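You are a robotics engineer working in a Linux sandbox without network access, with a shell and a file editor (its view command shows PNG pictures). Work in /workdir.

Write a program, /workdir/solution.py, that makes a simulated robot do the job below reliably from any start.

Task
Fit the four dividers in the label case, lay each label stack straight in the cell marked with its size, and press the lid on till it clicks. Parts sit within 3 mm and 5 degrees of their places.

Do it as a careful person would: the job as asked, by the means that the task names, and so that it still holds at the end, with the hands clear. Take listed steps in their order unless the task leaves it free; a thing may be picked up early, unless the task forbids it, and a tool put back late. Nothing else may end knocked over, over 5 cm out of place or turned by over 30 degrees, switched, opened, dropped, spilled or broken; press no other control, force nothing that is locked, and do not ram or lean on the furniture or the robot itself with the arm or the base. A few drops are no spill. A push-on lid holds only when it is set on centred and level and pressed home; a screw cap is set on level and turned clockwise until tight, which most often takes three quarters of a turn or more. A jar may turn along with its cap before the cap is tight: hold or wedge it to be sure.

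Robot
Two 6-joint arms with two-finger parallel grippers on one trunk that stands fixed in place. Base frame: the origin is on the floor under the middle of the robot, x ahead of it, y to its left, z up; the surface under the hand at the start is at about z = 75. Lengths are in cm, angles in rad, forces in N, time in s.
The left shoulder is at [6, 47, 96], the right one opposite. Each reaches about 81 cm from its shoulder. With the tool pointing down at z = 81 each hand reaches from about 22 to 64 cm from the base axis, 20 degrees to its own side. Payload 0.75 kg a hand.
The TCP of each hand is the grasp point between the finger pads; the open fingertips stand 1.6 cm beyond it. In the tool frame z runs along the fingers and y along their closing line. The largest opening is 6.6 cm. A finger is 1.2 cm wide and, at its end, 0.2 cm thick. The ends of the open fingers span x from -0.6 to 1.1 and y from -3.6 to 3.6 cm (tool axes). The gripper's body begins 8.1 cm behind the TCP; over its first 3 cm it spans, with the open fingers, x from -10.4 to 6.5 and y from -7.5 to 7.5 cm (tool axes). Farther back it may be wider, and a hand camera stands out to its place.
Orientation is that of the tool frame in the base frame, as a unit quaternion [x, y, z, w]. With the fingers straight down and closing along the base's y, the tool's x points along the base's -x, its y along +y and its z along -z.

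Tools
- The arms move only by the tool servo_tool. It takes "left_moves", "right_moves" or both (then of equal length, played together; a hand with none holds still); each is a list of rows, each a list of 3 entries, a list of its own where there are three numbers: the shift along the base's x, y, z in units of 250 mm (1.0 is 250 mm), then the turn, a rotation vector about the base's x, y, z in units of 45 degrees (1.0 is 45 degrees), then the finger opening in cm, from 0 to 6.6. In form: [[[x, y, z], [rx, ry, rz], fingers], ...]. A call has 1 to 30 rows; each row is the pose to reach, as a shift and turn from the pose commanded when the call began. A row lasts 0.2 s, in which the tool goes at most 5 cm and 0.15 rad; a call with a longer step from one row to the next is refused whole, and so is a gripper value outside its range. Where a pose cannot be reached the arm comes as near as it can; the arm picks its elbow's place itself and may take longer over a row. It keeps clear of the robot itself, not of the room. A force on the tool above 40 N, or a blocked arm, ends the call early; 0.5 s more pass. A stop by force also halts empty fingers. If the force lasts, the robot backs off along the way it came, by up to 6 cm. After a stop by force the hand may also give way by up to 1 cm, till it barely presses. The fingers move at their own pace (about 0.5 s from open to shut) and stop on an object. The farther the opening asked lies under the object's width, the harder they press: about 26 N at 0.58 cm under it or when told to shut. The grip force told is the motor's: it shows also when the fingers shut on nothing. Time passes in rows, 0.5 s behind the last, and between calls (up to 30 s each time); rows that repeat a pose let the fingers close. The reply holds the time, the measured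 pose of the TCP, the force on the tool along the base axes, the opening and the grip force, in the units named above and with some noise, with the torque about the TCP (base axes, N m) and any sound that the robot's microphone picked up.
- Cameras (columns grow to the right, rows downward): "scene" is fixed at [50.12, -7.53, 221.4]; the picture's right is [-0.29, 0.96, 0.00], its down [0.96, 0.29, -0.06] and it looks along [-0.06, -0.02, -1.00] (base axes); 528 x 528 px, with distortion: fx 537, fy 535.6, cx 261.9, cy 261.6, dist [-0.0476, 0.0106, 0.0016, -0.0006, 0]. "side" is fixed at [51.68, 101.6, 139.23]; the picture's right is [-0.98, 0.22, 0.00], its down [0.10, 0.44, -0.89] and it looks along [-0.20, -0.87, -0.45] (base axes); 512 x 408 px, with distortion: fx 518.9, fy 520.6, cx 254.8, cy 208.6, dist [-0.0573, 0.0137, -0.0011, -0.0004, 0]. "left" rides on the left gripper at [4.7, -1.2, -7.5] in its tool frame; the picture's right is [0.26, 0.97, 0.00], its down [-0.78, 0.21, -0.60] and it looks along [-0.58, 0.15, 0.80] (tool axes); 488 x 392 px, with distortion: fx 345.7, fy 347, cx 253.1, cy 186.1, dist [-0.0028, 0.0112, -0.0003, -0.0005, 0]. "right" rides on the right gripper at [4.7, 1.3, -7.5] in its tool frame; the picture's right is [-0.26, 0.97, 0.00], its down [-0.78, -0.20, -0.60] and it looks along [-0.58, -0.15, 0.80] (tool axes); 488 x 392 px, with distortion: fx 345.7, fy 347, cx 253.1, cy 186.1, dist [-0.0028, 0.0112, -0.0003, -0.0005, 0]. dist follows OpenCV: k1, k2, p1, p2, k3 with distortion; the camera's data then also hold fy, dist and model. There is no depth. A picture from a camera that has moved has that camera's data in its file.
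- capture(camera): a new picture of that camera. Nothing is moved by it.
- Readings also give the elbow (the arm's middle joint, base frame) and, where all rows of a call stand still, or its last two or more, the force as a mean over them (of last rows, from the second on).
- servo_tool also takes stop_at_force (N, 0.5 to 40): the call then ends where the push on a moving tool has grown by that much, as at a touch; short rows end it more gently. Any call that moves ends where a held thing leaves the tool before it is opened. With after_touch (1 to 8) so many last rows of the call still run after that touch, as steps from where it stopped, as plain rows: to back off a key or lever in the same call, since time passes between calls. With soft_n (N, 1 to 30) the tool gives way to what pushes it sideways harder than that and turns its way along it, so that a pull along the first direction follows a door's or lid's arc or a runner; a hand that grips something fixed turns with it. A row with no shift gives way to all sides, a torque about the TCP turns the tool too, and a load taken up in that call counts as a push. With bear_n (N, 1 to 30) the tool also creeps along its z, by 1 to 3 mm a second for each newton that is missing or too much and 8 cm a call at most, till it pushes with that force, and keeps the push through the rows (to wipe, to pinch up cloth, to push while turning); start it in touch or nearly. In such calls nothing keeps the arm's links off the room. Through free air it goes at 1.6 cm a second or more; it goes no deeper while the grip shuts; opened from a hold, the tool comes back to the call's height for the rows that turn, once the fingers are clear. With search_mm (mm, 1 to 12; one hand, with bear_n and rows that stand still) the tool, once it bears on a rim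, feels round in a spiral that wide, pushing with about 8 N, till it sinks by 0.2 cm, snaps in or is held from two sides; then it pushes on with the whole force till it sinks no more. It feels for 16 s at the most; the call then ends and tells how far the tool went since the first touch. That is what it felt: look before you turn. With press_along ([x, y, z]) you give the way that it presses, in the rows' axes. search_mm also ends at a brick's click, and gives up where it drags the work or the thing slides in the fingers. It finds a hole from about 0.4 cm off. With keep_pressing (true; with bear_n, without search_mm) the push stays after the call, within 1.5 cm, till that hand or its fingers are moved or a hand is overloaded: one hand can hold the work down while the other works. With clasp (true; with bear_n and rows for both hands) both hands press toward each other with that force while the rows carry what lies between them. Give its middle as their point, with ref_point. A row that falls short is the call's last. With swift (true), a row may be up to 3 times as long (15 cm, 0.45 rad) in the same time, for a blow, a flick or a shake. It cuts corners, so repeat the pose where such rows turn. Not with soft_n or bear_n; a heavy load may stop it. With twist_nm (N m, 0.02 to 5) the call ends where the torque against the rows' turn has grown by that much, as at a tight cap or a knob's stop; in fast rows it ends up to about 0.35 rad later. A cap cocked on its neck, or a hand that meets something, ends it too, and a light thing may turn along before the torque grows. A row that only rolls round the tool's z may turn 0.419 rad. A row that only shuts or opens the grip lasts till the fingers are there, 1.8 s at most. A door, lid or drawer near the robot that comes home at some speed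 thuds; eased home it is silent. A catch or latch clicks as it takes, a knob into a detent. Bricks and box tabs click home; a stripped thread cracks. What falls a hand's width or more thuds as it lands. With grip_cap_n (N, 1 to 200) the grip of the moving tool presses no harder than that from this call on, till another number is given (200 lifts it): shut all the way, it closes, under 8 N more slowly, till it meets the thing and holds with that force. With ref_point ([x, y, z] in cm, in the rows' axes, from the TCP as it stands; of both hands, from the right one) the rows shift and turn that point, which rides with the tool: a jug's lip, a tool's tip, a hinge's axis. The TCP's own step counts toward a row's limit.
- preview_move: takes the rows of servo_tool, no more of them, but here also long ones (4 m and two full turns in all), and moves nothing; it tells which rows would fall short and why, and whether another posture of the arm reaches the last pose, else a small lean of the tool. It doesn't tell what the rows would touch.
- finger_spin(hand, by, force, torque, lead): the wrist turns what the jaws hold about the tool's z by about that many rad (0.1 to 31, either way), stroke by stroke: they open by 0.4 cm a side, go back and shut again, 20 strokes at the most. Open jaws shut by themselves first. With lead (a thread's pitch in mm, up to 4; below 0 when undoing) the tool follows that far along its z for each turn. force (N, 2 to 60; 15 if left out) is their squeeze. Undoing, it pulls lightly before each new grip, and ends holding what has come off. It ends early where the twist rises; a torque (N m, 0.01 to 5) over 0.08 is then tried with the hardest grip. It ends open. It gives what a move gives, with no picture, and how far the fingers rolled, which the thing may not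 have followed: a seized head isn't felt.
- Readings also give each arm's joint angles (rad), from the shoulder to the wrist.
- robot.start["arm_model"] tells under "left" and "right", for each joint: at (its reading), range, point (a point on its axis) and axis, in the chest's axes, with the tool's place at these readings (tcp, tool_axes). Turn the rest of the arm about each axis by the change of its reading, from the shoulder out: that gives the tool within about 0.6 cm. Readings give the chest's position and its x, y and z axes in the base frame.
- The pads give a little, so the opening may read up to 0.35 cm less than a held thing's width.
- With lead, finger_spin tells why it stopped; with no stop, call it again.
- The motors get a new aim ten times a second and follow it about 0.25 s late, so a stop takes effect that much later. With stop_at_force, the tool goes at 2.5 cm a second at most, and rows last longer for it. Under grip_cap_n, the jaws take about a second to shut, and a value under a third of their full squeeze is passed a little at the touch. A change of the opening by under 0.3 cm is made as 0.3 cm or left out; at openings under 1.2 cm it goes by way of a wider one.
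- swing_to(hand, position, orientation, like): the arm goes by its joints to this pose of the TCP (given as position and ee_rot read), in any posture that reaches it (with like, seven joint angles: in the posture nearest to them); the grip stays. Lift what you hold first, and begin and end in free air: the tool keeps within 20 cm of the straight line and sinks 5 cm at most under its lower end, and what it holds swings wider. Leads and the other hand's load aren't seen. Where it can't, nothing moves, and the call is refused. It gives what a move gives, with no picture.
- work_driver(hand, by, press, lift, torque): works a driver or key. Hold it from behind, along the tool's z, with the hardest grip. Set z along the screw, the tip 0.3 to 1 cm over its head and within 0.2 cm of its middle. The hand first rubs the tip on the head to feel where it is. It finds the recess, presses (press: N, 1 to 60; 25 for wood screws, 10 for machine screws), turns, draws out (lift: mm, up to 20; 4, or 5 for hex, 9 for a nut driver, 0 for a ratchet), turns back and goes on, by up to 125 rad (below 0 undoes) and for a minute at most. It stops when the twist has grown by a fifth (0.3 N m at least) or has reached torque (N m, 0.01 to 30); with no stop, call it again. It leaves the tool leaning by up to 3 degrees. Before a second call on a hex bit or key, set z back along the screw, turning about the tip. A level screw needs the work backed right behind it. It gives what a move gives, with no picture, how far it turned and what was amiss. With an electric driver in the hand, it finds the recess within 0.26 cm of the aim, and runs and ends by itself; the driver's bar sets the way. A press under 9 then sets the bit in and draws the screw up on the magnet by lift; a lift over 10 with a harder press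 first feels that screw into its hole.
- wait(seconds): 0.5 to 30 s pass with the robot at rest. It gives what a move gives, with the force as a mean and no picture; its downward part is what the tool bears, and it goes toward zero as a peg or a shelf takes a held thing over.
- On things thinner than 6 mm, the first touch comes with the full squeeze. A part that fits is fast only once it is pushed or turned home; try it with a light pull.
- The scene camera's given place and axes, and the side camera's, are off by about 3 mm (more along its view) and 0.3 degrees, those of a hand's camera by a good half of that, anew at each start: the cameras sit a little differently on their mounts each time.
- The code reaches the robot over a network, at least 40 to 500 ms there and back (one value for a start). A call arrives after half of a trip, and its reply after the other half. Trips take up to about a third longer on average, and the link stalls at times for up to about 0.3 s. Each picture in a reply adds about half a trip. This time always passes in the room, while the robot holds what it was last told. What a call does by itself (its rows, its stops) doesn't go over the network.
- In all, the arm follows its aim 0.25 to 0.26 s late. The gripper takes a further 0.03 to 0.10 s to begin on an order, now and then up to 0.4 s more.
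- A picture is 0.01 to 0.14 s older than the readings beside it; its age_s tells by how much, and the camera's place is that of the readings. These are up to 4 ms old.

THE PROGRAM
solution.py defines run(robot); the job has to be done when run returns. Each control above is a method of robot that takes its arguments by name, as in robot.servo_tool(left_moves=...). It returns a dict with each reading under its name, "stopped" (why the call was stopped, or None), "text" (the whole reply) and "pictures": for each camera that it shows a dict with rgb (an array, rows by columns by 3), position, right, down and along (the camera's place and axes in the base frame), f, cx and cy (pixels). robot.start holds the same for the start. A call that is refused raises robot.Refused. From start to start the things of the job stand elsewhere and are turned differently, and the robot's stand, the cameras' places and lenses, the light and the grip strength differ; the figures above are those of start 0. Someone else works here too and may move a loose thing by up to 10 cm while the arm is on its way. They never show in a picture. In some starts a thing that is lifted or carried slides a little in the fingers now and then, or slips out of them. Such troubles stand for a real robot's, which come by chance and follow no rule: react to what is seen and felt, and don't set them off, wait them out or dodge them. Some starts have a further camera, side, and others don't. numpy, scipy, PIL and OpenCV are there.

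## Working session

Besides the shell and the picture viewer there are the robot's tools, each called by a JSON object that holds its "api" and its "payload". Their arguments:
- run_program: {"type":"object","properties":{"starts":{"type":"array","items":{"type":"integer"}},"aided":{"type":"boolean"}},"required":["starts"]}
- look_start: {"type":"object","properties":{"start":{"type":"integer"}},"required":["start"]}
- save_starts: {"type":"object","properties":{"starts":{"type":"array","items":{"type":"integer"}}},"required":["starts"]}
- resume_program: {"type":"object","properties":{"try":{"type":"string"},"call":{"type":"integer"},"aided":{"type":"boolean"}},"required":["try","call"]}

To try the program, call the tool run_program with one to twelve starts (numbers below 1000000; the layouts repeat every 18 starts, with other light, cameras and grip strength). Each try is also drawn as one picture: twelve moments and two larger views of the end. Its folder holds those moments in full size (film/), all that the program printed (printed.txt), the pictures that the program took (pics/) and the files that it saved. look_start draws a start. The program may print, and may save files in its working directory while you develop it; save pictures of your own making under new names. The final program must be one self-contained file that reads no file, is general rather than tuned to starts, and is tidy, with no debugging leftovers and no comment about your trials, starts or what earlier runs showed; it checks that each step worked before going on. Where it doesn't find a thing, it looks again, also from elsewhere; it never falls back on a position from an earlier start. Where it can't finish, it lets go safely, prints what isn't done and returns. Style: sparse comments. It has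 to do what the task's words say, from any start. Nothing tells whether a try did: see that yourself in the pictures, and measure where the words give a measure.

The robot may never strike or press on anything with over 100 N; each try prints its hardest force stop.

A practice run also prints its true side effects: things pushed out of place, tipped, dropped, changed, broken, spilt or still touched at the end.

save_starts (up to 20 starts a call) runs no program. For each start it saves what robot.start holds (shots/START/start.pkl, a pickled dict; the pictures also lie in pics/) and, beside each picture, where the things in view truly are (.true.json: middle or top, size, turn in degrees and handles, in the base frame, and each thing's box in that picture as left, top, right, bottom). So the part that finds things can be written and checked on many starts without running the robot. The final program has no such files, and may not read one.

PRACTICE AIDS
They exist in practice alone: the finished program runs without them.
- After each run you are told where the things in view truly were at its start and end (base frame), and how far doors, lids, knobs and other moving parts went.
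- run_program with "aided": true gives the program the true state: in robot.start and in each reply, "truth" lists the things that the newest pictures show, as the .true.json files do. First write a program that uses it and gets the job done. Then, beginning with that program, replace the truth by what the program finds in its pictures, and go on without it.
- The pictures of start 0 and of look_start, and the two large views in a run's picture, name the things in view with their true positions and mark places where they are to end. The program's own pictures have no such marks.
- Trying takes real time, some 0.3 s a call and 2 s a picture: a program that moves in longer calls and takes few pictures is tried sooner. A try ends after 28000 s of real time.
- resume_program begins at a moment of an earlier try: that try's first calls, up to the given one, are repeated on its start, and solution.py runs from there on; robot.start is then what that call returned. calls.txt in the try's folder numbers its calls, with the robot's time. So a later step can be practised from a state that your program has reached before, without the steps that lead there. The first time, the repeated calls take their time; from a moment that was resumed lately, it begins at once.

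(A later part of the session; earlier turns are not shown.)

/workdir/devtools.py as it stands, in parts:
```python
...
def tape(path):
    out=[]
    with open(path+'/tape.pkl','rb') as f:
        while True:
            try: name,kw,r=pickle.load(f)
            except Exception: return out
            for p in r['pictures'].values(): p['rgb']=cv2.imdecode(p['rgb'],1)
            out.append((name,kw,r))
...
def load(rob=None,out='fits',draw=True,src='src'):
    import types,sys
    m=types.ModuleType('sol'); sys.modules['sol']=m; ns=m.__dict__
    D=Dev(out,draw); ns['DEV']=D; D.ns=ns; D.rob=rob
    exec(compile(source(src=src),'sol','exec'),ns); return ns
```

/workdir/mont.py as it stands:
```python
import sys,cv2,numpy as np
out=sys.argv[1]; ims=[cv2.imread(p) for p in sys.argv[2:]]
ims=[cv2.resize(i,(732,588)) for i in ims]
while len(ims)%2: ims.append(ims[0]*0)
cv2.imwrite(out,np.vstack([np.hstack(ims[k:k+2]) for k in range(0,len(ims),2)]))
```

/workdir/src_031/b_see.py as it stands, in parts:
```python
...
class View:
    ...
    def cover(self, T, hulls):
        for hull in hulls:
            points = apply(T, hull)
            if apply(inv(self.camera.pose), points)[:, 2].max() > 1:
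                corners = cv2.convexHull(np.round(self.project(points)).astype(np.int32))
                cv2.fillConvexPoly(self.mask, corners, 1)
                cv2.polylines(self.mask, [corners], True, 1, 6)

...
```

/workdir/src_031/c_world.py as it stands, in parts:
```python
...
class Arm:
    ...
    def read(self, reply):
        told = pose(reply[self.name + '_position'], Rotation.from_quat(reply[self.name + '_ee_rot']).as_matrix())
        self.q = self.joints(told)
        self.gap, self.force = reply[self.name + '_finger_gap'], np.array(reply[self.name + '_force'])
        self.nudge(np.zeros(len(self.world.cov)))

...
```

```bash
cd /workdir; cat src/e_steps.py
```

```text
    # ---- taking and letting go

    def clasp(self, arm, thing, grasp, opening, squeeze=200):
        """Grips the thing with the tool at `grasp` in its frame."""
        def above(height):
            return arm.within_reach(raised(thing.pose @ grasp, height))

        arm.opening = 6.6
        thin = thing in self.dividers  # these show only from beside
        self.approach(arm, above(6) @ pose(4 * thin * Y))
        self.sight(arm, thing)
        self.go(arm, above(2.5), pace=1.5)
        if not thin:
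            self.sight(arm, thing)
        DEV.true(self, thing, 'pick')  #DEV
        arm.opening = opening
        self.go(arm, above(1.6), pace=1.5, pause=1)
        self.settle(arm, above(1.6), (0.3, 0.2, 0.3), 1.0)
        self.go(arm, above(0), pace=1.0)
        self.settle(arm, above(0), (0.2, 0.12, 0.15), 1.0)
        self.grip(arm, 0, grip_cap_n=squeeze)
        if not 0.4 * thing.width < arm.gap < thing.across(grasp) + 0.5:
            raise Trouble('it is not between the fingers')

    def take(self, arm, thing, grasp, opening, squeeze=200):
        self.clasp(arm, thing, grasp, opening, squeeze)
        closing = abs(grasp[:3, 1]).round()
        slide = diff(inv(thing.pose) @ arm.pose, grasp) * np.r_[1 - closing, closing]
        arm.load, thing.play = thing, np.r_[0.6 * (1 - closing) + 0.04, (5 * closing + 0.7) * DEG]
        thing.source = thing.pose
        thing.put(arm.pose @ inv(shifted(grasp, slide)), 0.3 * thing.play + spread(0.02, 0.2), arm)
        self.lift(arm)

    def release(self, arm, opening, parent=None):
        thing, arm.load = arm.load, None
        thing.put(thing.pose, spread(0.1, 0.5), parent)
        thing.play = on_table(0.5, 3)
        self.grip(arm, opening, grip_cap_n=200)
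        self.lift(arm)

    def set_down(self, arm, place):
        thing = arm.load
        self.go(arm, *self.over(arm, arm.within_reach(raised(place, 3) @ inv(thing.local)), TABLE + 8.5))
        self.world.fit(self.view(arm), thing)
        self.go(arm, raised(place, -0.1) @ inv(thing.local), pace=1.0, touching=True)
        if thing.pose[2, 3] > place[2, 3] + 0.8:
            raise Trouble('something is in its way')
        self.release(arm, arm.gap + 1.3)
        thing.put(flat(*thing.pose[:2, 3], place[2, 3], yaw_of(thing.pose)), on_table(0.3, 4))

    def put_back(self, arm):
        self.set_down(arm, arm.load.source)

    def bring(self, thing, place, offset, bearing=None):
        """Carries the held thing over its place, with the left hand's camera watching from this side."""
        arm = thing.parent
        if not arm.reaches(self.carry_to(thing, place), -0.7):
            self.put_back(arm)
            raise Trouble('its place is out of reach')
        ways = {arm: self.over(arm, arm.within_reach(self.carry_to(thing, pose(offset) @ place)), TABLE + 9)}
        if bearing:
            self.left.opening, ways[self.left] = 6.6, [self.watch_pose(bearing)]
        self.move(ways)

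    def carry_to(self, thing, place):
        """Tool pose that brings the held thing to this place in the case's frame."""
        return self.case.pose @ place @ inv(thing.local)

    def misfit(self, thing, place):
        """Shift and turn of the thing from its place in the case, in the place's axes."""
        return diff(inv(self.case.pose @ place) @ thing.pose, pose())

    def watch(self, lid):
        """Measures the case and the lid over it with the left hand's camera; tells whether the case shows."""
        view = self.view(self.left)
        shows = self.world.fit(view, self.case)
        self.world.fit(view, lid)
        DEV.true(self, lid, 'rel', flat(0, 0, LID_SEAT))  #DEV
        return shows

    # ---- case

    def draw_case(self):
        """Draws the case nearer or farther by one of its walls where cells lie out of reach."""
        case = self.case

        def reached(shift):
            cells = (pose(shift * X) @ case.pose @ self.cell(stack) for stack in self.stacks if stack in self.todo)
            return all(self.plan_stack(self.right, cell, cell)[0] < 50 for cell in cells)

        sign = 1 if case.pose[0, 3] < NEAR else -1
        way = next((shift for shift in np.arange(0, 15, 0.5) if reached(sign * shift)), 15)
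        if way:
            DEV.say('draw', sign * way)  #DEV
            arm, grasp = self.right, hand(np.array([sign * (CASE[0] - WALL) / 2, 0, CASE[2] - 0.7]), -90, 10)
            self.clasp(arm, case, grasp, 1.4, squeeze=14)
            start = arm.pose
            self.go(arm, pose(sign * (way + 0.5) * X) @ start, pace=0.5, touching=True)
            case.put(pose(diff(arm.pose, start)[:3] * (1, 1, 0)) @ case.pose, on_table(0.3, 2))
            self.grip(arm, 1.2, grip_cap_n=200)
            self.lift(arm)
            arm.opening = 6.6
            self.lift(arm, 5, 3)
            self.sight(arm, case)

    # ---- dividers

    def seat(self, divider):
        row = 1 if self.dividers.index(divider) < 2 else -1
        if divider.length == LONG:
            return flat(row * PITCH[0] / 2, 0, CASE_FLOOR, row * np.pi / 2)
        return flat(0, row * PITCH[1] / 2, CASE_FLOOR, np.pi * self.cramped)

    def slanted(self, divider, gap, height, slope=0.0, across=0.0):
        """A place over the seat, given by the divider's leading lower corner: its gap to the wall and its height."""
        half = divider.length / 2
        return self.seat(divider) @ pose((gap - half - 0.05, across, height), turn(-Y * slope)) @ pose(half * X)

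    def rest(self, divider):
        """Where the divider lies on the far rim and on the floor or a long divider, beside its slots."""
        gap, (reach, height) = 1.6, (1.6, 0) if divider.length == LONG else (4.8, HIGH)
        slope = (DEPTH - height) / (divider.length + 0.1 - reach)
        return gap, height - (reach - gap) * slope, np.arctan(slope), np.sign(inv(self.seat(divider))[1, 3])

    def take_divider(self, divider):
        arm, options = self.right, []
        arm.opening = 6.6
        self.approach(arm, self.aim_camera(arm, divider.pose[:3, 3], -90, 55, 24))
        self.sight(arm, divider)
        DEV.true(self, divider, 'side')  #DEV
        for heading, flip, tilt in itertools.product((0, 180), (0, np.pi), range(-20, 31, 5)):
            grasp = hand(0.5 * Z - np.cos(heading * DEG) * tilt / 30 * X, heading, tilt)
            pick = divider.pose @ flat(0, 0, 0, flip) @ grasp
            put, rest = (self.case.pose @ place @ grasp for place in (self.seat(divider), self.slanted(divider, *self.rest(divider))))
            if put[1, 0] > -0.5 and all(arm.reaches(raised(T, h), 1) for T in (pick, put, rest) for h in (0, 4)):
                options.append((abs(tilt - 15) + 4 * abs(arm.joints(pick) - arm.joints(put))[5], grasp, flip))
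        if not options:
            raise Trouble('it or its place is out of reach')
        _, grasp, flip = min(options, key=lambda option: option[0])
        divider.local = divider.local @ flat(0, 0, 0, flip)
        self.take(arm, divider, grasp, 2.0)

    def gauge(self, divider):
        """Presses the held divider down at its rest, which sets its slope and height in the fingers."""
        arm, rest = self.right, self.slanted(divider, *self.rest(divider))
        self.bring(divider, rest, (6.5 - rest[2, 3]) * Z)
        self.sight(arm, self.case)
        DEV.true(self, divider, 'held', self.seat(divider))  #DEV
        self.go(arm, self.carry_to(divider, raised(rest, 1)), pace=1.0)
        self.go(arm, self.carry_to(divider, rest), pace=0.6, touching=True)
        self.bear(arm, 10)
        self.go(arm, arm.pose, touching=True)
        self.sight(arm, self.case)
        off = self.misfit(divider, rest)
        DEV.say('  rest', off / spread(1, 1))  #DEV
        divider.put(self.case.pose @ rest @ twist(off * (1, 1, 0, 1, 0, 1)), spread(0.03, 0.2), arm)
        DEV.true(self, divider, 'gauged', self.seat(divider))  #DEV

    def touch_wall(self, divider, height, slope, across, leeway, reach):
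        """Slides the leading end along till it pushes the case, which tells where that end is; gives the correction."""
        arm, seat, held = self.right, self.seat(divider), divider.local
        lead = min(HIGH, DEPTH - height) * np.sin(slope)
        near, goal, beyond = (self.slanted(divider, lead + gap, height, slope, across) for gap in (0.7, 0, -0.5))

        def back_off(way):
            self.go(arm, way, self.carry_to(divider, near), pace=0.6)
            self.settle(arm, self.carry_to(divider, near), (0.3, 0.15, leeway / 2), 0.7)

        back_off(raised(arm.pose, 0.4))
        for _ in range(8):
            before = self.case.pose @ seat
            self.go(arm, self.carry_to(divider, beyond), pace=0.4, touching=True)
            high = self.misfit(divider, goal)[2]
            if abs(high) > leeway:
                DEV.true(self, divider, 'missed', seat)  #DEV
                back_off(raised(self.carry_to(divider, near), max(0, high)))
                self.sight(arm, self.case)
                continue
            self.case.loosen(np.r_[0.3 * abs(seat[:3, 0]), 0.5 * DEG * Z])
            self.sight(arm, self.case)
            DEV.true(self, divider, 'pushed', seat)  #DEV
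            divider.local = divider.local @ pose(-self.misfit(divider, goal)[0] * X)
            correction, pushed = (inv(held) @ divider.local)[0, 3], (inv(self.case.pose @ seat) @ before)[0, 3]
            DEV.say('  case went', -pushed, correction)  #DEV
            if pushed > 0.11:
                return correction
            if correction > reach:
                break
        divider.local = held
        raise Trouble('it does not meet the wall')

    def push_home(self, divider):
        """Levels the divider between the rim and the ribs, lines it up, rocks it into its slots and lowers it."""
        arm, seat = self.right, self.seat(divider)

        def at(gap, height, slope=0.0, across=0.0):
            return self.carry_to(divider, self.slanted(divider, gap, height, slope, across))

        self.trim(arm, at(0, 2.2), [Y], 2)
        self.go(arm, at(-0.2, 2.05, 0.6 / divider.length), at(-0.25, 2.15), pace=0.25, touching=True)
        self.case.loosen(np.r_[0.15 * abs(seat[:3, 0]), 0.3 * DEG * Z])
        self.sight(arm, self.case)
        DEV.true(self, divider, 'level', seat)  #DEV
        self.trim(arm, at(0, 2.15), [Y])
        DEV.peek(self, divider, 'entry', seat)  #DEV
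        self.go(arm, at(0, 1.7), pace=0.25, touching=True)
        DEV.peek(self, divider, 'in', seat)  #DEV
        for across in (0.2, -0.2, 0):
            self.trim(arm, at(0, 1.7, across=across), [Y], 2)
            DEV.peek(self, divider, 'rocked', seat)  #DEV
        for height in (1.3, 0.9, 0.5, -0.1):
            self.go(arm, at(0.05, height), pace=0.4, touching=True)
            DEV.peek(self, divider, 'lower', seat)  #DEV
            if self.misfit(divider, seat)[2] > min(height + 0.9, 1.75):
                break
        else:
            self.bear(arm, 4)
        DEV.say('  down', self.misfit(divider, seat) / spread(1, 1), arm.force)  #DEV
        if self.misfit(divider, seat)[2] > 0.3:
            raise Trouble('it sticks above its place')
        self.go(arm, arm.pose, touching=True)
        self.release(arm, 1.3, self.case)
        divider.put(self.case.pose @ seat, spread(0.03, 0.2), self.case)
        DEV.peek(self, divider, 'placed', seat)  #DEV

    def fit_divider(self, divider):
        if not self.right.load:
            self.draw_case()
            self.take_divider(divider)
        _, height, slope, across = self.rest(divider)
        for _ in range(2):
            self.gauge(divider)
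            if abs(self.touch_wall(divider, height + 0.35, slope, across, leeway=0.4, reach=2.0)) < 0.45:
                break
        self.touch_wall(divider, 2.34, 0.7 / divider.length, 0, leeway=0.22, reach=0.6)
        self.push_home(divider)

    # ---- stacks

    def cell(self, stack):
        return flat(*PITCH * SIZES[stack.name][1], CASE_FLOOR)

    def plan_stack(self, arm, source, goal, rough=False):
        """Cost and grasp for moving a stack; a rough grasp may be a little askew, or take the stack by its ends."""
        options, tilts = [(np.inf, None)], range(10, 36, 5)
        ways = itertools.product(tilts, [0], [90], [0])
        if rough:
            ways = [*itertools.product(tilts, range(-15, 16, 5), [90], (0, 5, 10, 15)),
                    *itertools.product([*tilts, 40], (-5, 0), [180], (0, -5, -10))]
        for tilt, lean, heading, skew in ways:
            tip = (STACK[2] - 0.75 + 0.49 * np.sin(tilt * DEG)) * Z
            grasp = hand(tip, (heading + skew) * arm.side, tilt, lean * arm.side)
            room = REACH - max(arm.stretch(raised(T @ grasp, h)) for T in (source, goal) for h in (0, 3))
            if room > 0.3 and all(arm.reaches(T @ grasp) for T in (source, goal)):
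                options.append((tilt + 3 * abs(lean) + 4 * abs(skew) + 30 * (heading > 90) + 15 * max(0, 2 - room), grasp))
        return min(options, key=lambda option: option[0])

    def pass_on(self, stack):
        """One hand sets the stack down where the right one gets a straight hold of it."""
        options = []
        for arm, yaw in itertools.product(self.arms, range(0, -36, -5)):
            goal = flat(*self.relay, TRAY_FLOOR, yaw * DEG)
            onward = self.plan_stack(self.right, goal, self.case.pose @ self.cell(stack))[0]
            if onward < np.inf:
                cost, grasp = self.plan_stack(arm, stack.pose, goal, rough=True)
                options.append((cost + onward - 0.3 * yaw, arm, goal, grasp))
        cost, arm, goal, grasp = min(options, key=lambda option: option[0], default=[np.inf] * 4)
        if cost == np.inf:
            raise Trouble('it is out of reach')
        DEV.say('pass', arm.name, cost, Rotation.from_matrix(grasp[:3, :3] @ DOWN).as_euler('ZXY') / DEG, yaw_of(goal) / DEG)  #DEV
        self.take(arm, stack, grasp, stack.across(grasp) + 1.1, squeeze=14)
        self.set_down(arm, goal)

    def fetch_stack(self, stack):
        self.draw_case()
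        goal = self.case.pose @ self.cell(stack)
        if all(self.plan_stack(arm, stack.pose, goal)[1] is None for arm in self.arms):
            self.pass_on(stack)
        arm = min(self.arms, key=lambda arm: self.plan_stack(arm, stack.pose, goal)[0])
        grasp = self.plan_stack(arm, stack.pose, goal)[1]
        if grasp is None:
            raise Trouble('it is out of reach')
        if stack.parent is self.case:
            self.take(arm, stack, raised(grasp, min(self.clearance(stack, grasp), 0.25)), 3.3, squeeze=14)
        else:
            self.take(arm, stack, grasp, 3.8, squeeze=14)

    def clearance(self, stack, tool):
        """How much higher tilted fingers must stay in a cell beside a wall."""
        return 0.016 * max(0, np.arccos(-tool[2, 2]) / DEG - 15) * abs(SIZES[stack.name][1][0])

    def lower(self, stack, height):
        arm, target = stack.parent, self.carry_to(stack, raised(self.cell(stack), height))
        self.go(arm, target, pace=1.0)
        self.settle(arm, target, (0.2, 0.2, 0.3), 1.5)

    def lay_stack(self, stack):
        if stack.parent not in self.arms:
            self.fetch_stack(stack)
        arm, cell = stack.parent, self.cell(stack)
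        inward = -Y * cell[1, 3] * (cell[1, 3] * arm.side > 0)  # over its own row, an arm sees little of the case
        self.bring(stack, cell, inward + 5.5 * Z)
        self.world.fit(self.sight(arm, self.case), stack)
        DEV.true(self, stack, 'rel', cell)  #DEV
        if inward.any():
            self.bring(stack, cell, 5.5 * Z)
        self.lower(stack, 3.0)
        view = self.view(arm)
        self.world.fit(view, self.case)
        self.world.fit(view, stack)
        DEV.true(self, stack, 'rel', cell)  #DEV
        self.lower(stack, 1.1)
        height = 0.12 + self.clearance(stack, arm.pose)
        low = self.carry_to(stack, raised(cell, height))
        self.go(arm, raised(low, 0.08), pace=0.6)
        self.settle(arm, low, (0.3, 0.3, 0.14), 1.5, 2)
        self.trim(arm, low, tries=4)
        off = self.misfit(stack, cell)
        DEV.say('  down', off / spread(1, 1), height)  #DEV
        if off[2] > height + 0.6:
            raise Trouble('something is in its way')
        self.release(arm, arm.gap + (0.4 if cell[0, 3] else 0.8), self.case)
        stack.put(self.case.pose @ cell @ flat(*off[:2], 0, off[5]), on_table(0.15, 2), self.case)
        arm.opening = 6.6
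        self.go(arm, arm.within_reach(pose(0.7 * inward + 3 * Z) @ arm.pose), pace=3)
        if not self.world.fit(self.sight(arm, self.case), stack):
            raise Trouble('it does not show in its cell')
        DEV.true(self, stack, 'placed', cell)  #DEV
        off = self.misfit(stack, cell)
        if np.hypot(*off[:2]) > 0.18 or abs(off[5]) > 3.5 * DEG:
            raise Trouble('it lies askew')

    # ---- lid

    def close_lid(self, lid):
        arm, seat = self.right, flat(0, 0, LID_SEAT)

        def above(height):
            return self.carry_to(lid, raised(seat, height))

        if not arm.load:
            grasps = [hand((LID[2] + 0.35) * Z, -90, tilt) for tilt in range(0, 31, 5)]
            grasps = [g for g in grasps if all(arm.reaches(raised(T @ g, 4), 1) for T in (lid.pose, self.case.pose @ seat))]
            if not grasps:
                raise Trouble('it is out of reach')
            self.take(arm, lid, grasps[0], 3.5)
        self.snapped = False
        self.bring(lid, seat, 4.5 * Z, 125)
        shows = self.watch(lid)
        self.move({arm: [above(2.5)], self.left: [self.watch_pose(90)]})
        if not (self.watch(lid) and shows):
            raise Trouble('the case is not where it was')
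        for _ in range(3):
            self.go(arm, above(1.3), pace=1.0)
            self.settle(arm, above(1.3), (0.15, 0.15, 0.25), 0.6)
            self.world.fit(self.view(self.left), lid)
            DEV.true(self, lid, 'rel', seat)  #DEV
            self.go(arm, above(0.8), pace=0.4, touching=True)
            self.trim(arm, above(0.8))
            DEV.peek(self, lid, 'entry', seat)  #DEV
            self.go(arm, above(0.1), pace=0.25, touching=True)
            self.press(arm, 36)
            if not self.snapped:
                self.play({arm: [arm.harder(12)]}, pause=2)
            DEV.say('snapped', self.snapped, arm.force, self.misfit(lid, seat) / spread(1, 1))  #DEV
            if self.snapped:
                break
            self.lift(arm, 2.5)
            self.watch(lid)
        else:
            raise Trouble('it does not click')
        self.go(arm, raised(arm.pose, 0.15), touching=True)  # fingers that open under load would jolt the case
        self.release(arm, 3.0, self.case)
        DEV.true(self, lid, 'placed', seat)  #DEV

    # ---- the whole job

    def regroup(self, thing, closer):
        """Backs off and finds the case and what is loose anew."""
        for arm in self.arms:
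            if arm.pose[2, 3] < TABLE + 7:
                if not arm.load:
                    self.grip(arm, min(arm.gap + 0.4, 6.6))
                self.lift(arm, 4)
        self.survey(dict.fromkeys(self.kin(thing) + [self.case]), closer)

    def attempt(self, step, thing):
        for count in range(6):
            DEV.say('==', thing.name, count); DEV.save(self)  #DEV
            try:
                if count:
                    self.regroup(thing, closer=count % 3 == 0)
                return step(thing)
            except (Trouble, self.robot.Refused) as trouble:
                print(f'{thing.name}: {trouble}')
                DEV.trouble(self, thing)  #DEV
        raise Trouble(f'gave up on the {thing.name}')

    def prepare(self):
        self.survey([self.case])
        self.attempt(self.calibrate, self.case)
        self.cramped = self.case.pose[0, 3] < NEAR  # then the short dividers push the case away from the trunk
        self.survey(self.todo)
        self.relay = min((stack.pose[:2, 3] for stack in self.stacks), key=sum) - 0.5

    def work(self):
        while self.todo:
            thing, step = self.todo[0], self.close_lid
            if thing in self.dividers:
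                step = self.fit_divider
            elif thing in self.stacks:
                step = self.lay_stack
                thing = min(self.todo[:-1], key=lambda stack: np.linalg.norm(stack.pose[:2, 3] - self.relay))
            self.attempt(step, thing)
            self.todo.remove(thing)

    def leave(self):
        """Puts back what is still held and takes the hands away."""
        for arm in self.arms:
            with contextlib.suppress(Trouble, self.robot.Refused):
                if arm.load:
                    self.put_back(arm)
            with contextlib.suppress(Trouble, self.robot.Refused):
                if arm.load:
                    self.release(arm, arm.gap + 1)
        with contextlib.suppress(Trouble, self.robot.Refused):
            self.park()


def run(robot):
    job = Job(robot)
    try:
        job.prepare()
        job.work()
    except (Trouble, robot.Refused) as trouble:
        print(f'{trouble}; not done: ' + ', '.join(thing.name for thing in job.todo))
    finally:
        job.leave()
```

```bash
cd /workdir; cat devtools.py; head -40 runs/031_start3058/log.txt; ls runs/031_start3058/fits runs/031_start3058/pics | head -80
```

```text
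import numpy as np, cv2, pickle, os, time, gzip
np.set_printoptions(precision=2,suppress=True,linewidth=200)
PARTS=['a_base','b_see','c_world','d_job','e_steps']
def source(dev=True,src='src'):
    s=''.join(open(f'/workdir/{src}/{p}.py').read() for p in PARTS)
    if not dev: s=''.join(l for l in s.splitlines(True) if not l.rstrip().endswith('#DEV'))
    return s
class Dev:
    def __init__(s,out='fits',draw=True): s.n=0; s.k=0; s.out=out; s.draw=draw; s.ns=None; s.quiet=False; s.pic=0; os.makedirs(out,exist_ok=True)
    def say(s,*a): print(*[f'c{s.rob.n}']*(a[0]=='=='),*[np.round(x,2) if isinstance(x,(float,np.floating,np.ndarray)) else x for x in a],flush=True)
    def save(s,job):
        class P(pickle.Pickler):
            def persistent_id(_,o): return 'robot' if o is job.robot else None
        if isinstance(s.rob,Recorder): P(open(f'job{s.rob.n}.pkl','wb')).dump(job)
    def true(s,job,thing,label,place=None):
        ns=s.ns; tr=s.rob.last.get('truth'); tr=tr.get('things') if isinstance(tr,dict) else tr; out=[]
        if place is not None: out+=[job.misfit(thing,place)/ns['spread'](1,1)]
        if tr:
            name='label stack' if thing in job.stacks else 'case lid' if thing is job.lid else 'label case' if thing is job.case else thing.name
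            c=[t for t in tr if t['name']==name]; k=[t for t in tr if t['name']=='label case']
            if c:
                t=min(c,key=lambda t:np.linalg.norm(t['centre']-thing.pose[:3,3]-[0,0,1]))
                if place is None: out+=['true-est',np.array(t['centre'][:2])-thing.pose[:2,3]]
                elif k:
                    C=ns['flat'](*k[0]['centre'][:2],75,np.radians(k[0]['yaw']+90))@place; T=ns['flat'](*t['centre'][:2],t['foot_top_z'][0],np.radians(t['yaw']+90*('divider' not in name)))
                    d=ns['inv'](C)@T; out+=['true',d[:3,3],int(round((np.degrees(ns['yaw_of'](d))+90)%180-90)),t['tilt']]
        s.say(' '*2*(label!='placed')+label,*out)
    def peek(s,job,thing,label,place=None):
        if getattr(s,'peeking',False): s.rob.capture(camera='scene'); s.true(job,thing,label,place)
    def trouble(s,job,thing):
        if isinstance(s.rob,Recorder): s.say('  (trouble at call',s.rob.n,')')
    def restore(s,path):
        class U(pickle.Unpickler):
            def persistent_load(_,o): return s.rob
        return U(open(path,'rb')).load()
    def move(s,L):
        ns=s.ns; r=s.reply
        if s.quiet and not r['stopped']: return
        for arm,t in L['ways'].items():
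            e=ns['diff'](arm.pose,t[-1]) if t else np.zeros(6)
            print(f"  t{r['time']:.0f} c{s.rob.n} {arm.name[0]} n{len(L['aims'][arm])}",np.round(arm.pose[:3,3],1),'err',np.round(e[:3]*10,1),np.round(e[3:]*57.3,1),'F',np.round(arm.force),'g',arm.gap,(r['stopped'] or '')[:110],' '.join(x for x in r['text'].split('\n') if any(w in x.lower() for w in ('sound','click','thud','heard'))),flush=True)
    def fit(s,L):
        view,seen=L['view'],L['seen']; good=(abs(L['miss'])<1.2)&(L['trust']>.1); hue=seen.right_hues(view); ok=L['sound'] if 'sound' in L else not(L['share']<L['least'] or L['surprise']>80 or hue<.45); sh=L.get('shares') or (L['share'],0)
        s.n+=1; names='+'.join(b.name[:5] for b in seen.bodies) if len(seen.bodies)<4 else f"{seen.bodies[0].name[:5]}+{len(seen.bodies)-1}"
        rms=np.sqrt(np.mean(L['miss'][good]**2)) if good.any() else 9
        print(f"  fit{s.n} {view.camera.parent.name[0]} {names} n{len(good)} share {sh[0]:.2f} {sh[1]:.2f} rms {rms:.2f} sur {L['surprise']:.0f} hue {hue:.2f}",'' if ok else 'FAIL',flush=True)
        if s.draw:
            z=2; im=cv2.resize(((view.rgb/255)**.8*255).astype(np.uint8)[:,:,::-1],None,fx=z,fy=z,interpolation=cv2.INTER_CUBIC).copy()
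            cv2.drawContours(im,cv2.findContours(cv2.resize(view.mask,None,fx=z,fy=z),cv2.RETR_LIST,cv2.CHAIN_APPROX_SIMPLE)[0],-1,(160,90,0),1)
            for u,g in zip(view.project(seen.points()),good): cv2.circle(im,tuple(np.round(((u+.5)*z-.5)*8).astype(int)),12,(0,255,0) if g else (0,0,255),-1,cv2.LINE_AA,3)
            cv2.imwrite(f'{s.out}/{s.n:03d}.jpg',im,[cv2.IMWRITE_JPEG_QUALITY,88])
class Recorder:
    def __init__(s,robot):
        s.robot=robot; s.start=robot.start; s.Refused=robot.Refused; s.f=open('tape.pkl','wb'); s.n=0; s.last=robot.start; s.put('start',{},robot.start)
    def put(s,name,kw,r):
        r=dict(r); r['pictures']={c:dict(p,rgb=cv2.imencode('.png',p['rgb'])[1]) for c,p in r.get('pictures',{}).items()}
        pickle.dump((name,kw,r),s.f); s.f.flush()
    def __getattr__(s,name):
        def call(**kw):
            r=getattr(s.robot,name)(**kw); s.n+=1; s.last=r; s.put(name,kw,r); return r
        return call
def tape(path):
    out=[]
    with open(path+'/tape.pkl','rb') as f:
        while True:
            try: name,kw,r=pickle.load(f)
            except Exception: return out
            for p in r['pictures'].values(): p['rgb']=cv2.imdecode(p['rgb'],1)
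            out.append((name,kw,r))
class End(BaseException): pass
class Replay:
    class Refused(Exception): pass
    def __init__(s,path): s.t=tape(path); s.start=s.last=s.t[0][2]; s.n=0
    def __getattr__(s,name):
        def call(**kw):
            if s.n+1>=len(s.t): raise End('tape end')
            n,k,r=s.t[s.n+1]
            if n!=name or k.get('camera')!=kw.get('camera'): raise End(f'diverged at {s.n+1}: {name} {kw.get("camera")} vs {n} {k.get("camera")}')
            s.n+=1; s.last=r; return r
        return call
def load(rob=None,out='fits',draw=True,src='src'):
    import types,sys
    m=types.ModuleType('sol'); sys.modules['sol']=m; ns=m.__dict__
    D=Dev(out,draw); ns['DEV']=D; D.ns=ns; D.rob=rob
    exec(compile(source(src=src),'sol','exec'),ns); return ns
  t8 c2 l n31 [  3.4  22.7 100. ] err [2.  4.6 2.7] [ 1.5  0.  -0.2] F [-0. -4.  1.] g 6.6  
  t12 c3 r n16 [  3.3 -22.3 100.5] err [ 1.4 -0.9  7.2] [-0.7 -1.2 -0. ] F [0. 3. 0.] g 6.6  
case 0.75 [ 53.5 -11. ] 0.0
c4 == case 0
  t18 c5 r n18 [ 53.2 -13.5  87. ] err [ -3.4  -3.2 -13.1] [-0.6  1.2 -0.3] F [-5. -2.  1.] g 6.6  
  t24 c6 l n27 [43.2  3.1 90. ] err [ -3.2  -2.3 -12.7] [1.6 1.8 0.6] F [-5.  5.  0.] g 6.6  
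  fit1 r finge n58 share 0.68 0.48 rms 0.18 sur 1 hue 1.00 
  fit2 r finge n58 share 0.69 0.49 rms 0.19 sur 1 hue 1.00 
  fit3 r case n799 share 0.98 0.97 rms 0.23 sur 2 hue 1.00 
  fit4 l finge n58 share 0.67 0.53 rms 0.23 sur 2 hue 1.00 
  fit5 l finge n58 share 0.67 0.53 rms 0.21 sur 2 hue 1.00 
  fit6 l finge n58 share 0.67 0.53 rms 0.22 sur 2 hue 1.00 
  fit7 l finge n58 share 0.67 0.53 rms 0.23 sur 2 hue 1.00 
  fit8 l case n1046 share 0.98 0.96 rms 0.35 sur 5 hue 0.20 FAIL
  fit9 l case n1046 share 0.98 0.96 rms 0.35 sur 5 hue 0.19 FAIL
  fit10 l case n1037 share 0.58 0.36 rms 0.50 sur 6 hue 0.20 FAIL
  fit11 l case n1046 share 0.98 0.96 rms 0.35 sur 5 hue 0.20 FAIL
  fit12 l case n1046 share 0.98 0.96 rms 0.35 sur 5 hue 0.20 FAIL
  fit13 l case n1046 share 0.98 0.96 rms 0.35 sur 5 hue 0.19 FAIL
  fit14 l case n1036 share 0.53 0.32 rms 0.52 sur 8 hue 0.21 FAIL
  fit15 l case n1044 share 0.57 0.44 rms 0.57 sur 3 hue 0.20 FAIL
  t36 c9 r n9 [ 47.5 -13.6  84.7] err [-2.2  2.1  0.3] [0.7 1.6 0.7] F [-6. -4.  0.] g 6.6  
  t38 c10 l n6 [52.1  7.1 91.4] err [ 2.2  3.  -0.7] [-0.7  0.7 -0.1] F [-8.  5. -0.] g 6.6  
  fit16 r finge n58 share 0.67 0.53 rms 0.21 sur 0 hue 1.00 
  fit17 r case n629 share 0.99 0.98 rms 0.25 sur 0 hue 1.00 
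  fit18 l finge n58 share 0.79 0.71 rms 0.15 sur 0 hue 1.00 
  fit19 l case n1029 share 0.91 0.88 rms 0.34 sur 5 hue 0.29 FAIL
  fit20 l case n1029 share 0.91 0.88 rms 0.34 sur 5 hue 0.28 FAIL
  fit21 l case n1020 share 0.56 0.28 rms 0.49 sur 6 hue 0.31 FAIL
  fit22 l case n1029 share 0.91 0.88 rms 0.34 sur 5 hue 0.29 FAIL
  fit23 l case n1028 share 0.91 0.88 rms 0.33 sur 5 hue 0.29 FAIL
  fit24 l case n1029 share 0.91 0.88 rms 0.34 sur 5 hue 0.28 FAIL
  fit25 l case n1016 share 0.54 0.28 rms 0.51 sur 6 hue 0.31 FAIL
  fit26 l case n1028 share 0.91 0.88 rms 0.33 sur 5 hue 0.29 FAIL
case: it is not in sight
  (trouble at call 12 )
c12 == case 1
  t54 c14 l n33 [  3.2  22.2 101.1] err [ 0.7 -0.3 13.3] [ 2.1  0.4 -1.3] F [-0. -4.  2.] g 6.6  
  t59 c15 r n20 [  3.4 -22.2 101. ] err [ 2.5  0.5 12.9] [-0.1 -1.6  0.1] F [0. 3. 2.] g 6.6  
case 0.75 [ 53.25 -11.25] 0.0
runs/031_start3058/fits:
001.jpg
002.jpg
003.jpg
004.jpg
005.jpg
006.jpg
007.jpg
008.jpg
009.jpg
010.jpg
011.jpg
012.jpg
013.jpg
014.jpg
015.jpg
016.jpg
017.jpg
018.jpg
019.jpg
020.jpg
021.jpg
022.jpg
023.jpg
024.jpg
025.jpg
026.jpg
027.jpg
028.jpg
029.jpg
030.jpg
031.jpg
032.jpg
033.jpg
034.jpg
035.jpg
036.jpg
037.jpg
038.jpg
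039.jpg
040.jpg
041.jpg
042.jpg
043.jpg
044.jpg
045.jpg
046.jpg
047.jpg
048.jpg
049.jpg
050.jpg
051.jpg
052.jpg
053.jpg
054.jpg
055.jpg
056.jpg
057.jpg
058.jpg
059.jpg
060.jpg
061.jpg
062.jpg
063.jpg
064.jpg
065.jpg
066.jpg
067.jpg
068.jpg
069.jpg
070.jpg
071.jpg
072.jpg
073.jpg
074.jpg
075.jpg
076.jpg
077.jpg
078.jpg
079.jpg
```

```bash
cd /workdir; grep -n "pass\|XXXL" runs/031_start3029/log.txt | head -80
```

```text
29:XXXL 0.8 [57.75 10.75] -6.0
407:c286 == XXXL 0
408:pass left 111.22 [ 90. -10.  25.] -25.0
411:  fit95 l XXXL n76 share 0.91 0.89 rms 0.51 sur 1 hue 1.00 
413:  fit96 l XXXL n76 share 0.90 0.89 rms 0.61 sur 0 hue 1.00 
421:  fit97 l XXXL n31 share 0.88 0.58 rms 0.35 sur 1 hue 1.00 
427:  fit98 r XXXL n76 share 0.96 0.94 rms 0.39 sur 0 hue 0.00 FAIL
428:  fit99 r XXXL n76 share 0.96 0.94 rms 0.38 sur 0 hue 0.00 FAIL
429:  fit100 r XXXL n76 share 0.96 0.94 rms 0.38 sur 0 hue 0.00 FAIL
430:  fit101 r XXXL n76 share 0.65 0.40 rms 0.45 sur 2 hue 0.07 FAIL
431:  fit102 r XXXL n76 share 0.96 0.94 rms 0.39 sur 0 hue 0.00 FAIL
432:  fit103 r XXXL n76 share 0.96 0.94 rms 0.38 sur 0 hue 0.00 FAIL
433:  fit104 r XXXL n76 share 0.96 0.94 rms 0.38 sur 0 hue 0.00 FAIL
434:  fit105 r XXXL n76 share 0.65 0.40 rms 0.41 sur 1 hue 0.07 FAIL
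435:XXXL: the XXXL is not where it was
437:c302 == XXXL 1
443:XXXL 0.32 [45.25 10.75] -24.0
448:  fit106 r XXXL n76 share 0.94 0.88 rms 0.41 sur 1 hue 0.00 FAIL
449:  fit107 r XXXL n76 share 0.94 0.88 rms 0.41 sur 1 hue 0.00 FAIL
450:  fit108 r XXXL n76 share 0.94 0.88 rms 0.41 sur 1 hue 0.00 FAIL
451:  fit109 r XXXL n76 share 0.71 0.51 rms 0.41 sur 1 hue 0.09 FAIL
452:  fit110 r XXXL n76 share 0.94 0.88 rms 0.40 sur 0 hue 0.00 FAIL
453:  fit111 r XXXL n76 share 0.94 0.88 rms 0.41 sur 0 hue 0.00 FAIL
454:  fit112 r XXXL n76 share 0.94 0.88 rms 0.40 sur 0 hue 0.00 FAIL
455:  fit113 r XXXL n76 share 0.71 0.51 rms 0.41 sur 0 hue 0.09 FAIL
456:XXXL: the XXXL is not where it was
458:c307 == XXXL 2
464:XXXL 0.32 [45.25 10.75] -24.0
469:  fit114 r XXXL n76 share 0.94 0.88 rms 0.40 sur 1 hue 0.00 FAIL
470:  fit115 r XXXL n76 share 0.67 0.49 rms 0.42 sur 1 hue 0.09 FAIL
471:  fit116 r XXXL n76 share 0.94 0.88 rms 0.40 sur 0 hue 0.00 FAIL
472:  fit117 r XXXL n76 share 0.67 0.49 rms 0.42 sur 1 hue 0.09 FAIL
473:XXXL: the XXXL is not where it was
475:c312 == XXXL 3
482:XXXL 0.24 [45. 11.] -24.0
491:  fit118 r XXXL n76 share 0.97 0.94 rms 0.40 sur 0 hue 0.00 FAIL
492:  fit119 r XXXL n76 share 0.61 0.32 rms 0.36 sur 2 hue 0.09 FAIL
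493:  fit120 r XXXL n76 share 0.97 0.94 rms 0.40 sur 0 hue 0.00 FAIL
494:  fit121 r XXXL n76 share 0.61 0.32 rms 0.35 sur 1 hue 0.09 FAIL
495:XXXL: the XXXL is not where it was
497:c326 == XXXL 4
503:XXXL 0.32 [45.25 10.75] -24.0
508:  fit122 r XXXL n76 share 0.93 0.88 rms 0.41 sur 1 hue 0.00 FAIL
509:  fit123 r XXXL n76 share 0.90 0.82 rms 0.39 sur 1 hue 0.00 FAIL
510:  fit124 r XXXL n76 share 0.93 0.88 rms 0.42 sur 1 hue 0.00 FAIL
511:  fit125 r XXXL n76 share 0.68 0.47 rms 0.45 sur 1 hue 0.11 FAIL
512:  fit126 r XXXL n76 share 0.93 0.88 rms 0.41 sur 0 hue 0.00 FAIL
513:  fit127 r XXXL n74 share 0.89 0.79 rms 0.41 sur 1 hue 0.00 FAIL
514:  fit128 r XXXL n76 share 0.93 0.88 rms 0.41 sur 0 hue 0.00 FAIL
515:  fit129 r XXXL n76 share 0.68 0.47 rms 0.44 sur 1 hue 0.11 FAIL
516:XXXL: the XXXL is not where it was
518:c331 == XXXL 5
524:XXXL 0.32 [45.25 10.75] -24.0
529:  fit130 r XXXL n60 share 0.92 0.76 rms 0.26 sur 1 hue 0.00 FAIL
530:  fit131 r XXXL n60 share 0.92 0.76 rms 0.26 sur 1 hue 0.00 FAIL
531:  fit132 r XXXL n76 share 0.73 0.59 rms 0.34 sur 1 hue 0.07 FAIL
532:  fit133 r XXXL n60 share 0.92 0.76 rms 0.25 sur 1 hue 0.00 FAIL
533:  fit134 r XXXL n60 share 0.92 0.76 rms 0.26 sur 1 hue 0.00 FAIL
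534:  fit135 r XXXL n76 share 0.71 0.53 rms 0.37 sur 0 hue 0.09 FAIL
535:XXXL: the XXXL is not where it was
537:gave up on the XXXL; not done: L, M, XXXL, XXL, 4XL, lid
```

```bash
cd /workdir; python mont.py m1.png runs/031_start3058/fits/008.jpg runs/031_start3058/fits/003.jpg runs/031_start3029/fits/098.jpg runs/031_start3029/fits/095.jpg
```

```text
(no output)
```

View /workdir/m1.png

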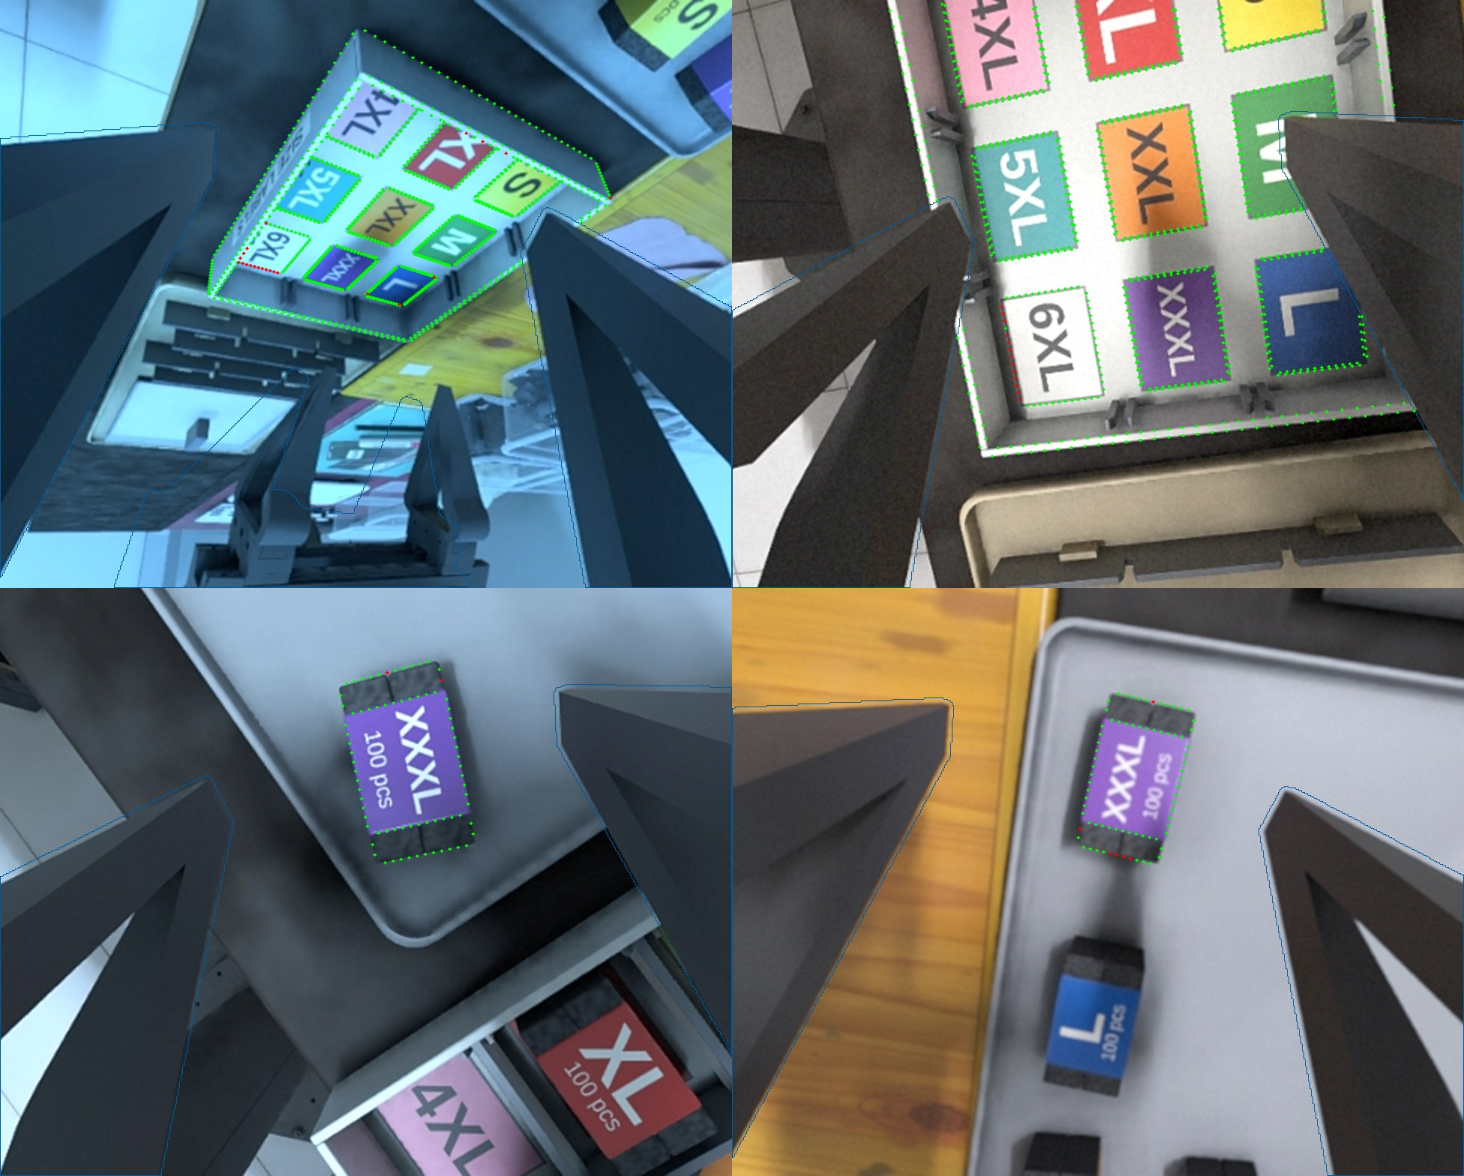

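```bash
cd /workdir; cat > t64.py <<'E'
import glob,sys,numpy as np,cv2
from devtools import *
ns=load(draw=False,out='/tmp/f')
def fingermask(side,gap):
    unit,pose,Z=ns['unit'],ns['pose'],ns['Z']
    along=unit(np.array([-0.5765,0.1533*side,0.8025])); right=unit(np.cross(along,Z))
    class C: pass
    c=C(); c.pose=pose((4.7,-1.25*side,-7.5),np.c_[right,np.cross(along,right),along]); return c
for run in sys.argv[1:]:
    t=tape(run)
    for cam,side in (('left',1),('right',-1)):
        rows=[]
        for name,kw,r in t:
            if cam in r['pictures']:
                p=r['pictures'][cam]; v=ns['View'](p,fingermask(side,0))
                v.cover(np.eye(4),ns['finger_hulls'](r[cam+'_finger_gap']))
                m=cv2.erode(v.mask,np.ones((21,21)))>0
                ch=ns['channels'](v.rgb)
                lin=np.log(v.rgb[m].mean(0)); 
                rows.append([*np.median(ch[m],0)[1:],*(lin-lin.mean()),v.rgb[m].mean()])
        rows=np.array(rows)
        print(run[5:],cam,len(rows),'med',np.median(rows,0),'p5',np.percentile(rows,5,axis=0)[:2],'p95',np.percentile(rows,95,axis=0)[:2],'first',rows[0,:2])
E
export OMP_NUM_THREADS=1; python t64.py runs/031_* runs/030_*
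```

```text
Traceback (most recent call last):
  File "/workdir/t64.py", line 16, in <module>
    v.cover(np.eye(4),ns['finger_hulls'](r[cam+'_finger_gap']))
                                         ~^^^^^^^^^^^^^^^^^^^
KeyError: 'left_finger_gap'
```

```bash
cd /workdir; python - <<'E'
s=open('t64.py').read()
s=s.replace("        for name,kw,r in t:\n","        gap=6.6\n        for name,kw,r in t:\n            gap=r.get(cam+'_finger_gap',gap)\n").replace("(r[cam+'_finger_gap'])","(gap)")
open('t64.py','w').write(s)
E
export OMP_NUM_THREADS=1; python t64.py runs/031_* runs/030_*
```

```text
031_start3029 left 27 med [ 0.   -0.03  0.   -0.01  0.02 45.63] p5 [ 0.   -0.04] p95 [ 0.02 -0.  ] first [ 0.   -0.03]
031_start3029 right 44 med [-0.14 -0.2  -0.18  0.02  0.16 49.45] p5 [-0.15 -0.21] p95 [-0.13 -0.15] first [-0.14 -0.19]
031_start3031 left 23 med [ 0.04  0.07  0.06  0.01 -0.07 45.97] p5 [0.02 0.06] p95 [0.04 0.08] first [0.02 0.06]
031_start3031 right 75 med [ 0.02  0.07  0.05  0.01 -0.06 45.52] p5 [0.01 0.05] p95 [0.04 0.11] first [0.03 0.08]
031_start3035 left 32 med [-0.02 -0.03 -0.01 -0.    0.02 53.1 ] p5 [-0.03 -0.05] p95 [ 0.   -0.01] first [-0.02 -0.03]
031_start3035 right 78 med [ 0.04  0.05  0.05 -0.01 -0.04 50.69] p5 [0.02 0.03] p95 [0.06 0.09] first [0.03 0.04]
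031_start3038 left 32 med [ 0.03  0.04  0.05 -0.01 -0.04 44.28] p5 [0.02 0.02] p95 [0.05 0.06] first [0.03 0.04]
031_start3038 right 77 med [ 0.05  0.07  0.07 -0.01 -0.06 46.64] p5 [0.04 0.05] p95 [0.07 0.11] first [0.05 0.07]
031_start3040 left 32 med [ 0.04  0.06  0.06  0.   -0.06 40.03] p5 [0.02 0.04] p95 [0.05 0.08] first [0.03 0.06]
031_start3040 right 79 med [ 0.06  0.08  0.08 -0.01 -0.07 42.76] p5 [0.05 0.06] p95 [0.08 0.12] first [0.06 0.08]
031_start3058 left 13 med [-0.45 -0.55 -0.63  0.14  0.49 43.  ] p5 [-0.47 -0.57] p95 [-0.44 -0.53] first [-0.49 -0.59]
031_start3058 right 14 med [ 0.03  0.05  0.05  0.   -0.05 46.95] p5 [0.03 0.05] p95 [0.04 0.05] first [0.03 0.05]
030_start3013 left 26 med [ 0.03  0.07  0.06  0.01 -0.07 43.12] p5 [0.02 0.06] p95 [0.04 0.09] first [0.02 0.06]
030_start3013 right 73 med [ 0.09  0.15  0.13  0.01 -0.13 48.8 ] p5 [0.07 0.13] p95 [0.11 0.19] first [0.08 0.15]
030_start3014 left 44 med [ 0.04  0.01  0.04 -0.02 -0.02 66.54] p5 [ 0.01 -0.01] p95 [0.05 0.03] first [0.03 0.01]
030_start3014 right 43 med [ 0.03  0.01  0.03 -0.01 -0.01 48.48] p5 [ 0.02 -0.01] p95 [0.04 0.05] first [0.03 0.02]
030_start3018 left 30 med [ 0.06  0.06  0.08 -0.01 -0.06 43.65] p5 [0.04 0.04] p95 [0.08 0.08] first [0.05 0.06]
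030_start3018 right 64 med [ 0.04  0.04  0.05 -0.01 -0.04 49.12] p5 [0.02 0.02] p95 [0.06 0.09] first [0.04 0.05]
030_start3019 left 45 med [ 0.02  0.02  0.03 -0.   -0.02 46.8 ] p5 [ 0. -0.] p95 [0.03 0.05] first [0.01 0.02]
030_start3019 right 48 med [ 0.05  0.07  0.07 -0.   -0.07 40.33] p5 [0.04 0.05] p95 [0.07 0.11] first [0.04 0.07]
030_start3020 left 32 med [ 0.04  0.09  0.08  0.01 -0.09 46.35] p5 [0.02 0.08] p95 [0.06 0.11] first [0.03 0.08]
030_start3020 right 82 med [ 0.    0.05  0.02  0.02 -0.04 48.  ] p5 [-0.02  0.03] p95 [0.02 0.09] first [0.   0.05]
030_start3021 left 53 med [ 0.04  0.06  0.06 -0.01 -0.06 37.82] p5 [0.02 0.04] p95 [0.07 0.1 ] first [0.03 0.05]
030_start3021 right 33 med [ 0.04  0.06  0.06  0.   -0.06 47.81] p5 [0.02 0.04] p95 [0.05 0.1 ] first [0.05 0.07]
030_start3022 left 14 med [ 0.03  0.01  0.03 -0.01 -0.01 43.95] p5 [ 0.02 -0.  ] p95 [0.04 0.03] first [0.03 0.01]
030_start3022 right 59 med [ 0.04  0.07  0.06  0.   -0.06 44.64] p5 [0.03 0.05] p95 [0.06 0.11] first [0.04 0.08]
030_start3023 left 12 med [ 0.08  0.1   0.12 -0.01 -0.11 41.09] p5 [0.07 0.09] p95 [0.09 0.12] first [0.07 0.09]
030_start3023 right 79 med [ 0.04  0.05  0.05 -0.   -0.05 46.91] p5 [0.02 0.04] p95 [0.05 0.1 ] first [0.05 0.07]
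030_start3024 left 33 med [ 0.03 -0.    0.03 -0.02 -0.   52.72] p5 [ 0.02 -0.02] p95 [0.05 0.02] first [ 0.04 -0.  ]
030_start3024 right 70 med [ 0.02  0.01  0.03 -0.01 -0.02 43.8 ] p5 [ 0.   -0.01] p95 [0.04 0.05] first [0.02 0.01]
030_start3025 left 51 med [ 0.    0.01  0.01  0.   -0.02 45.84] p5 [-0.02 -0.01] p95 [0.02 0.04] first [0.   0.01]
030_start3025 right 43 med [ 0.05  0.08  0.08 -0.   -0.07 42.9 ] p5 [0.04 0.06] p95 [0.07 0.12] first [0.06 0.09]
030_start3026 left 27 med [ 0.11  0.15  0.15 -0.01 -0.14 42.82] p5 [0.1  0.13] p95 [0.13 0.16] first [0.11 0.15]
030_start3026 right 65 med [ 0.06  0.08  0.08 -0.01 -0.07 44.86] p5 [0.04 0.06] p95 [0.09 0.12] first [0.07 0.09]
030_start3027 left 20 med [ 0.05  0.07  0.08 -0.   -0.07 43.62] p5 [0.04 0.06] p95 [0.06 0.1 ] first [0.04 0.07]
030_start3027 right 73 med [ 0.09  0.12  0.12 -0.01 -0.11 45.22] p5 [0.07 0.1 ] p95 [0.1  0.16] first [0.08 0.12]
```

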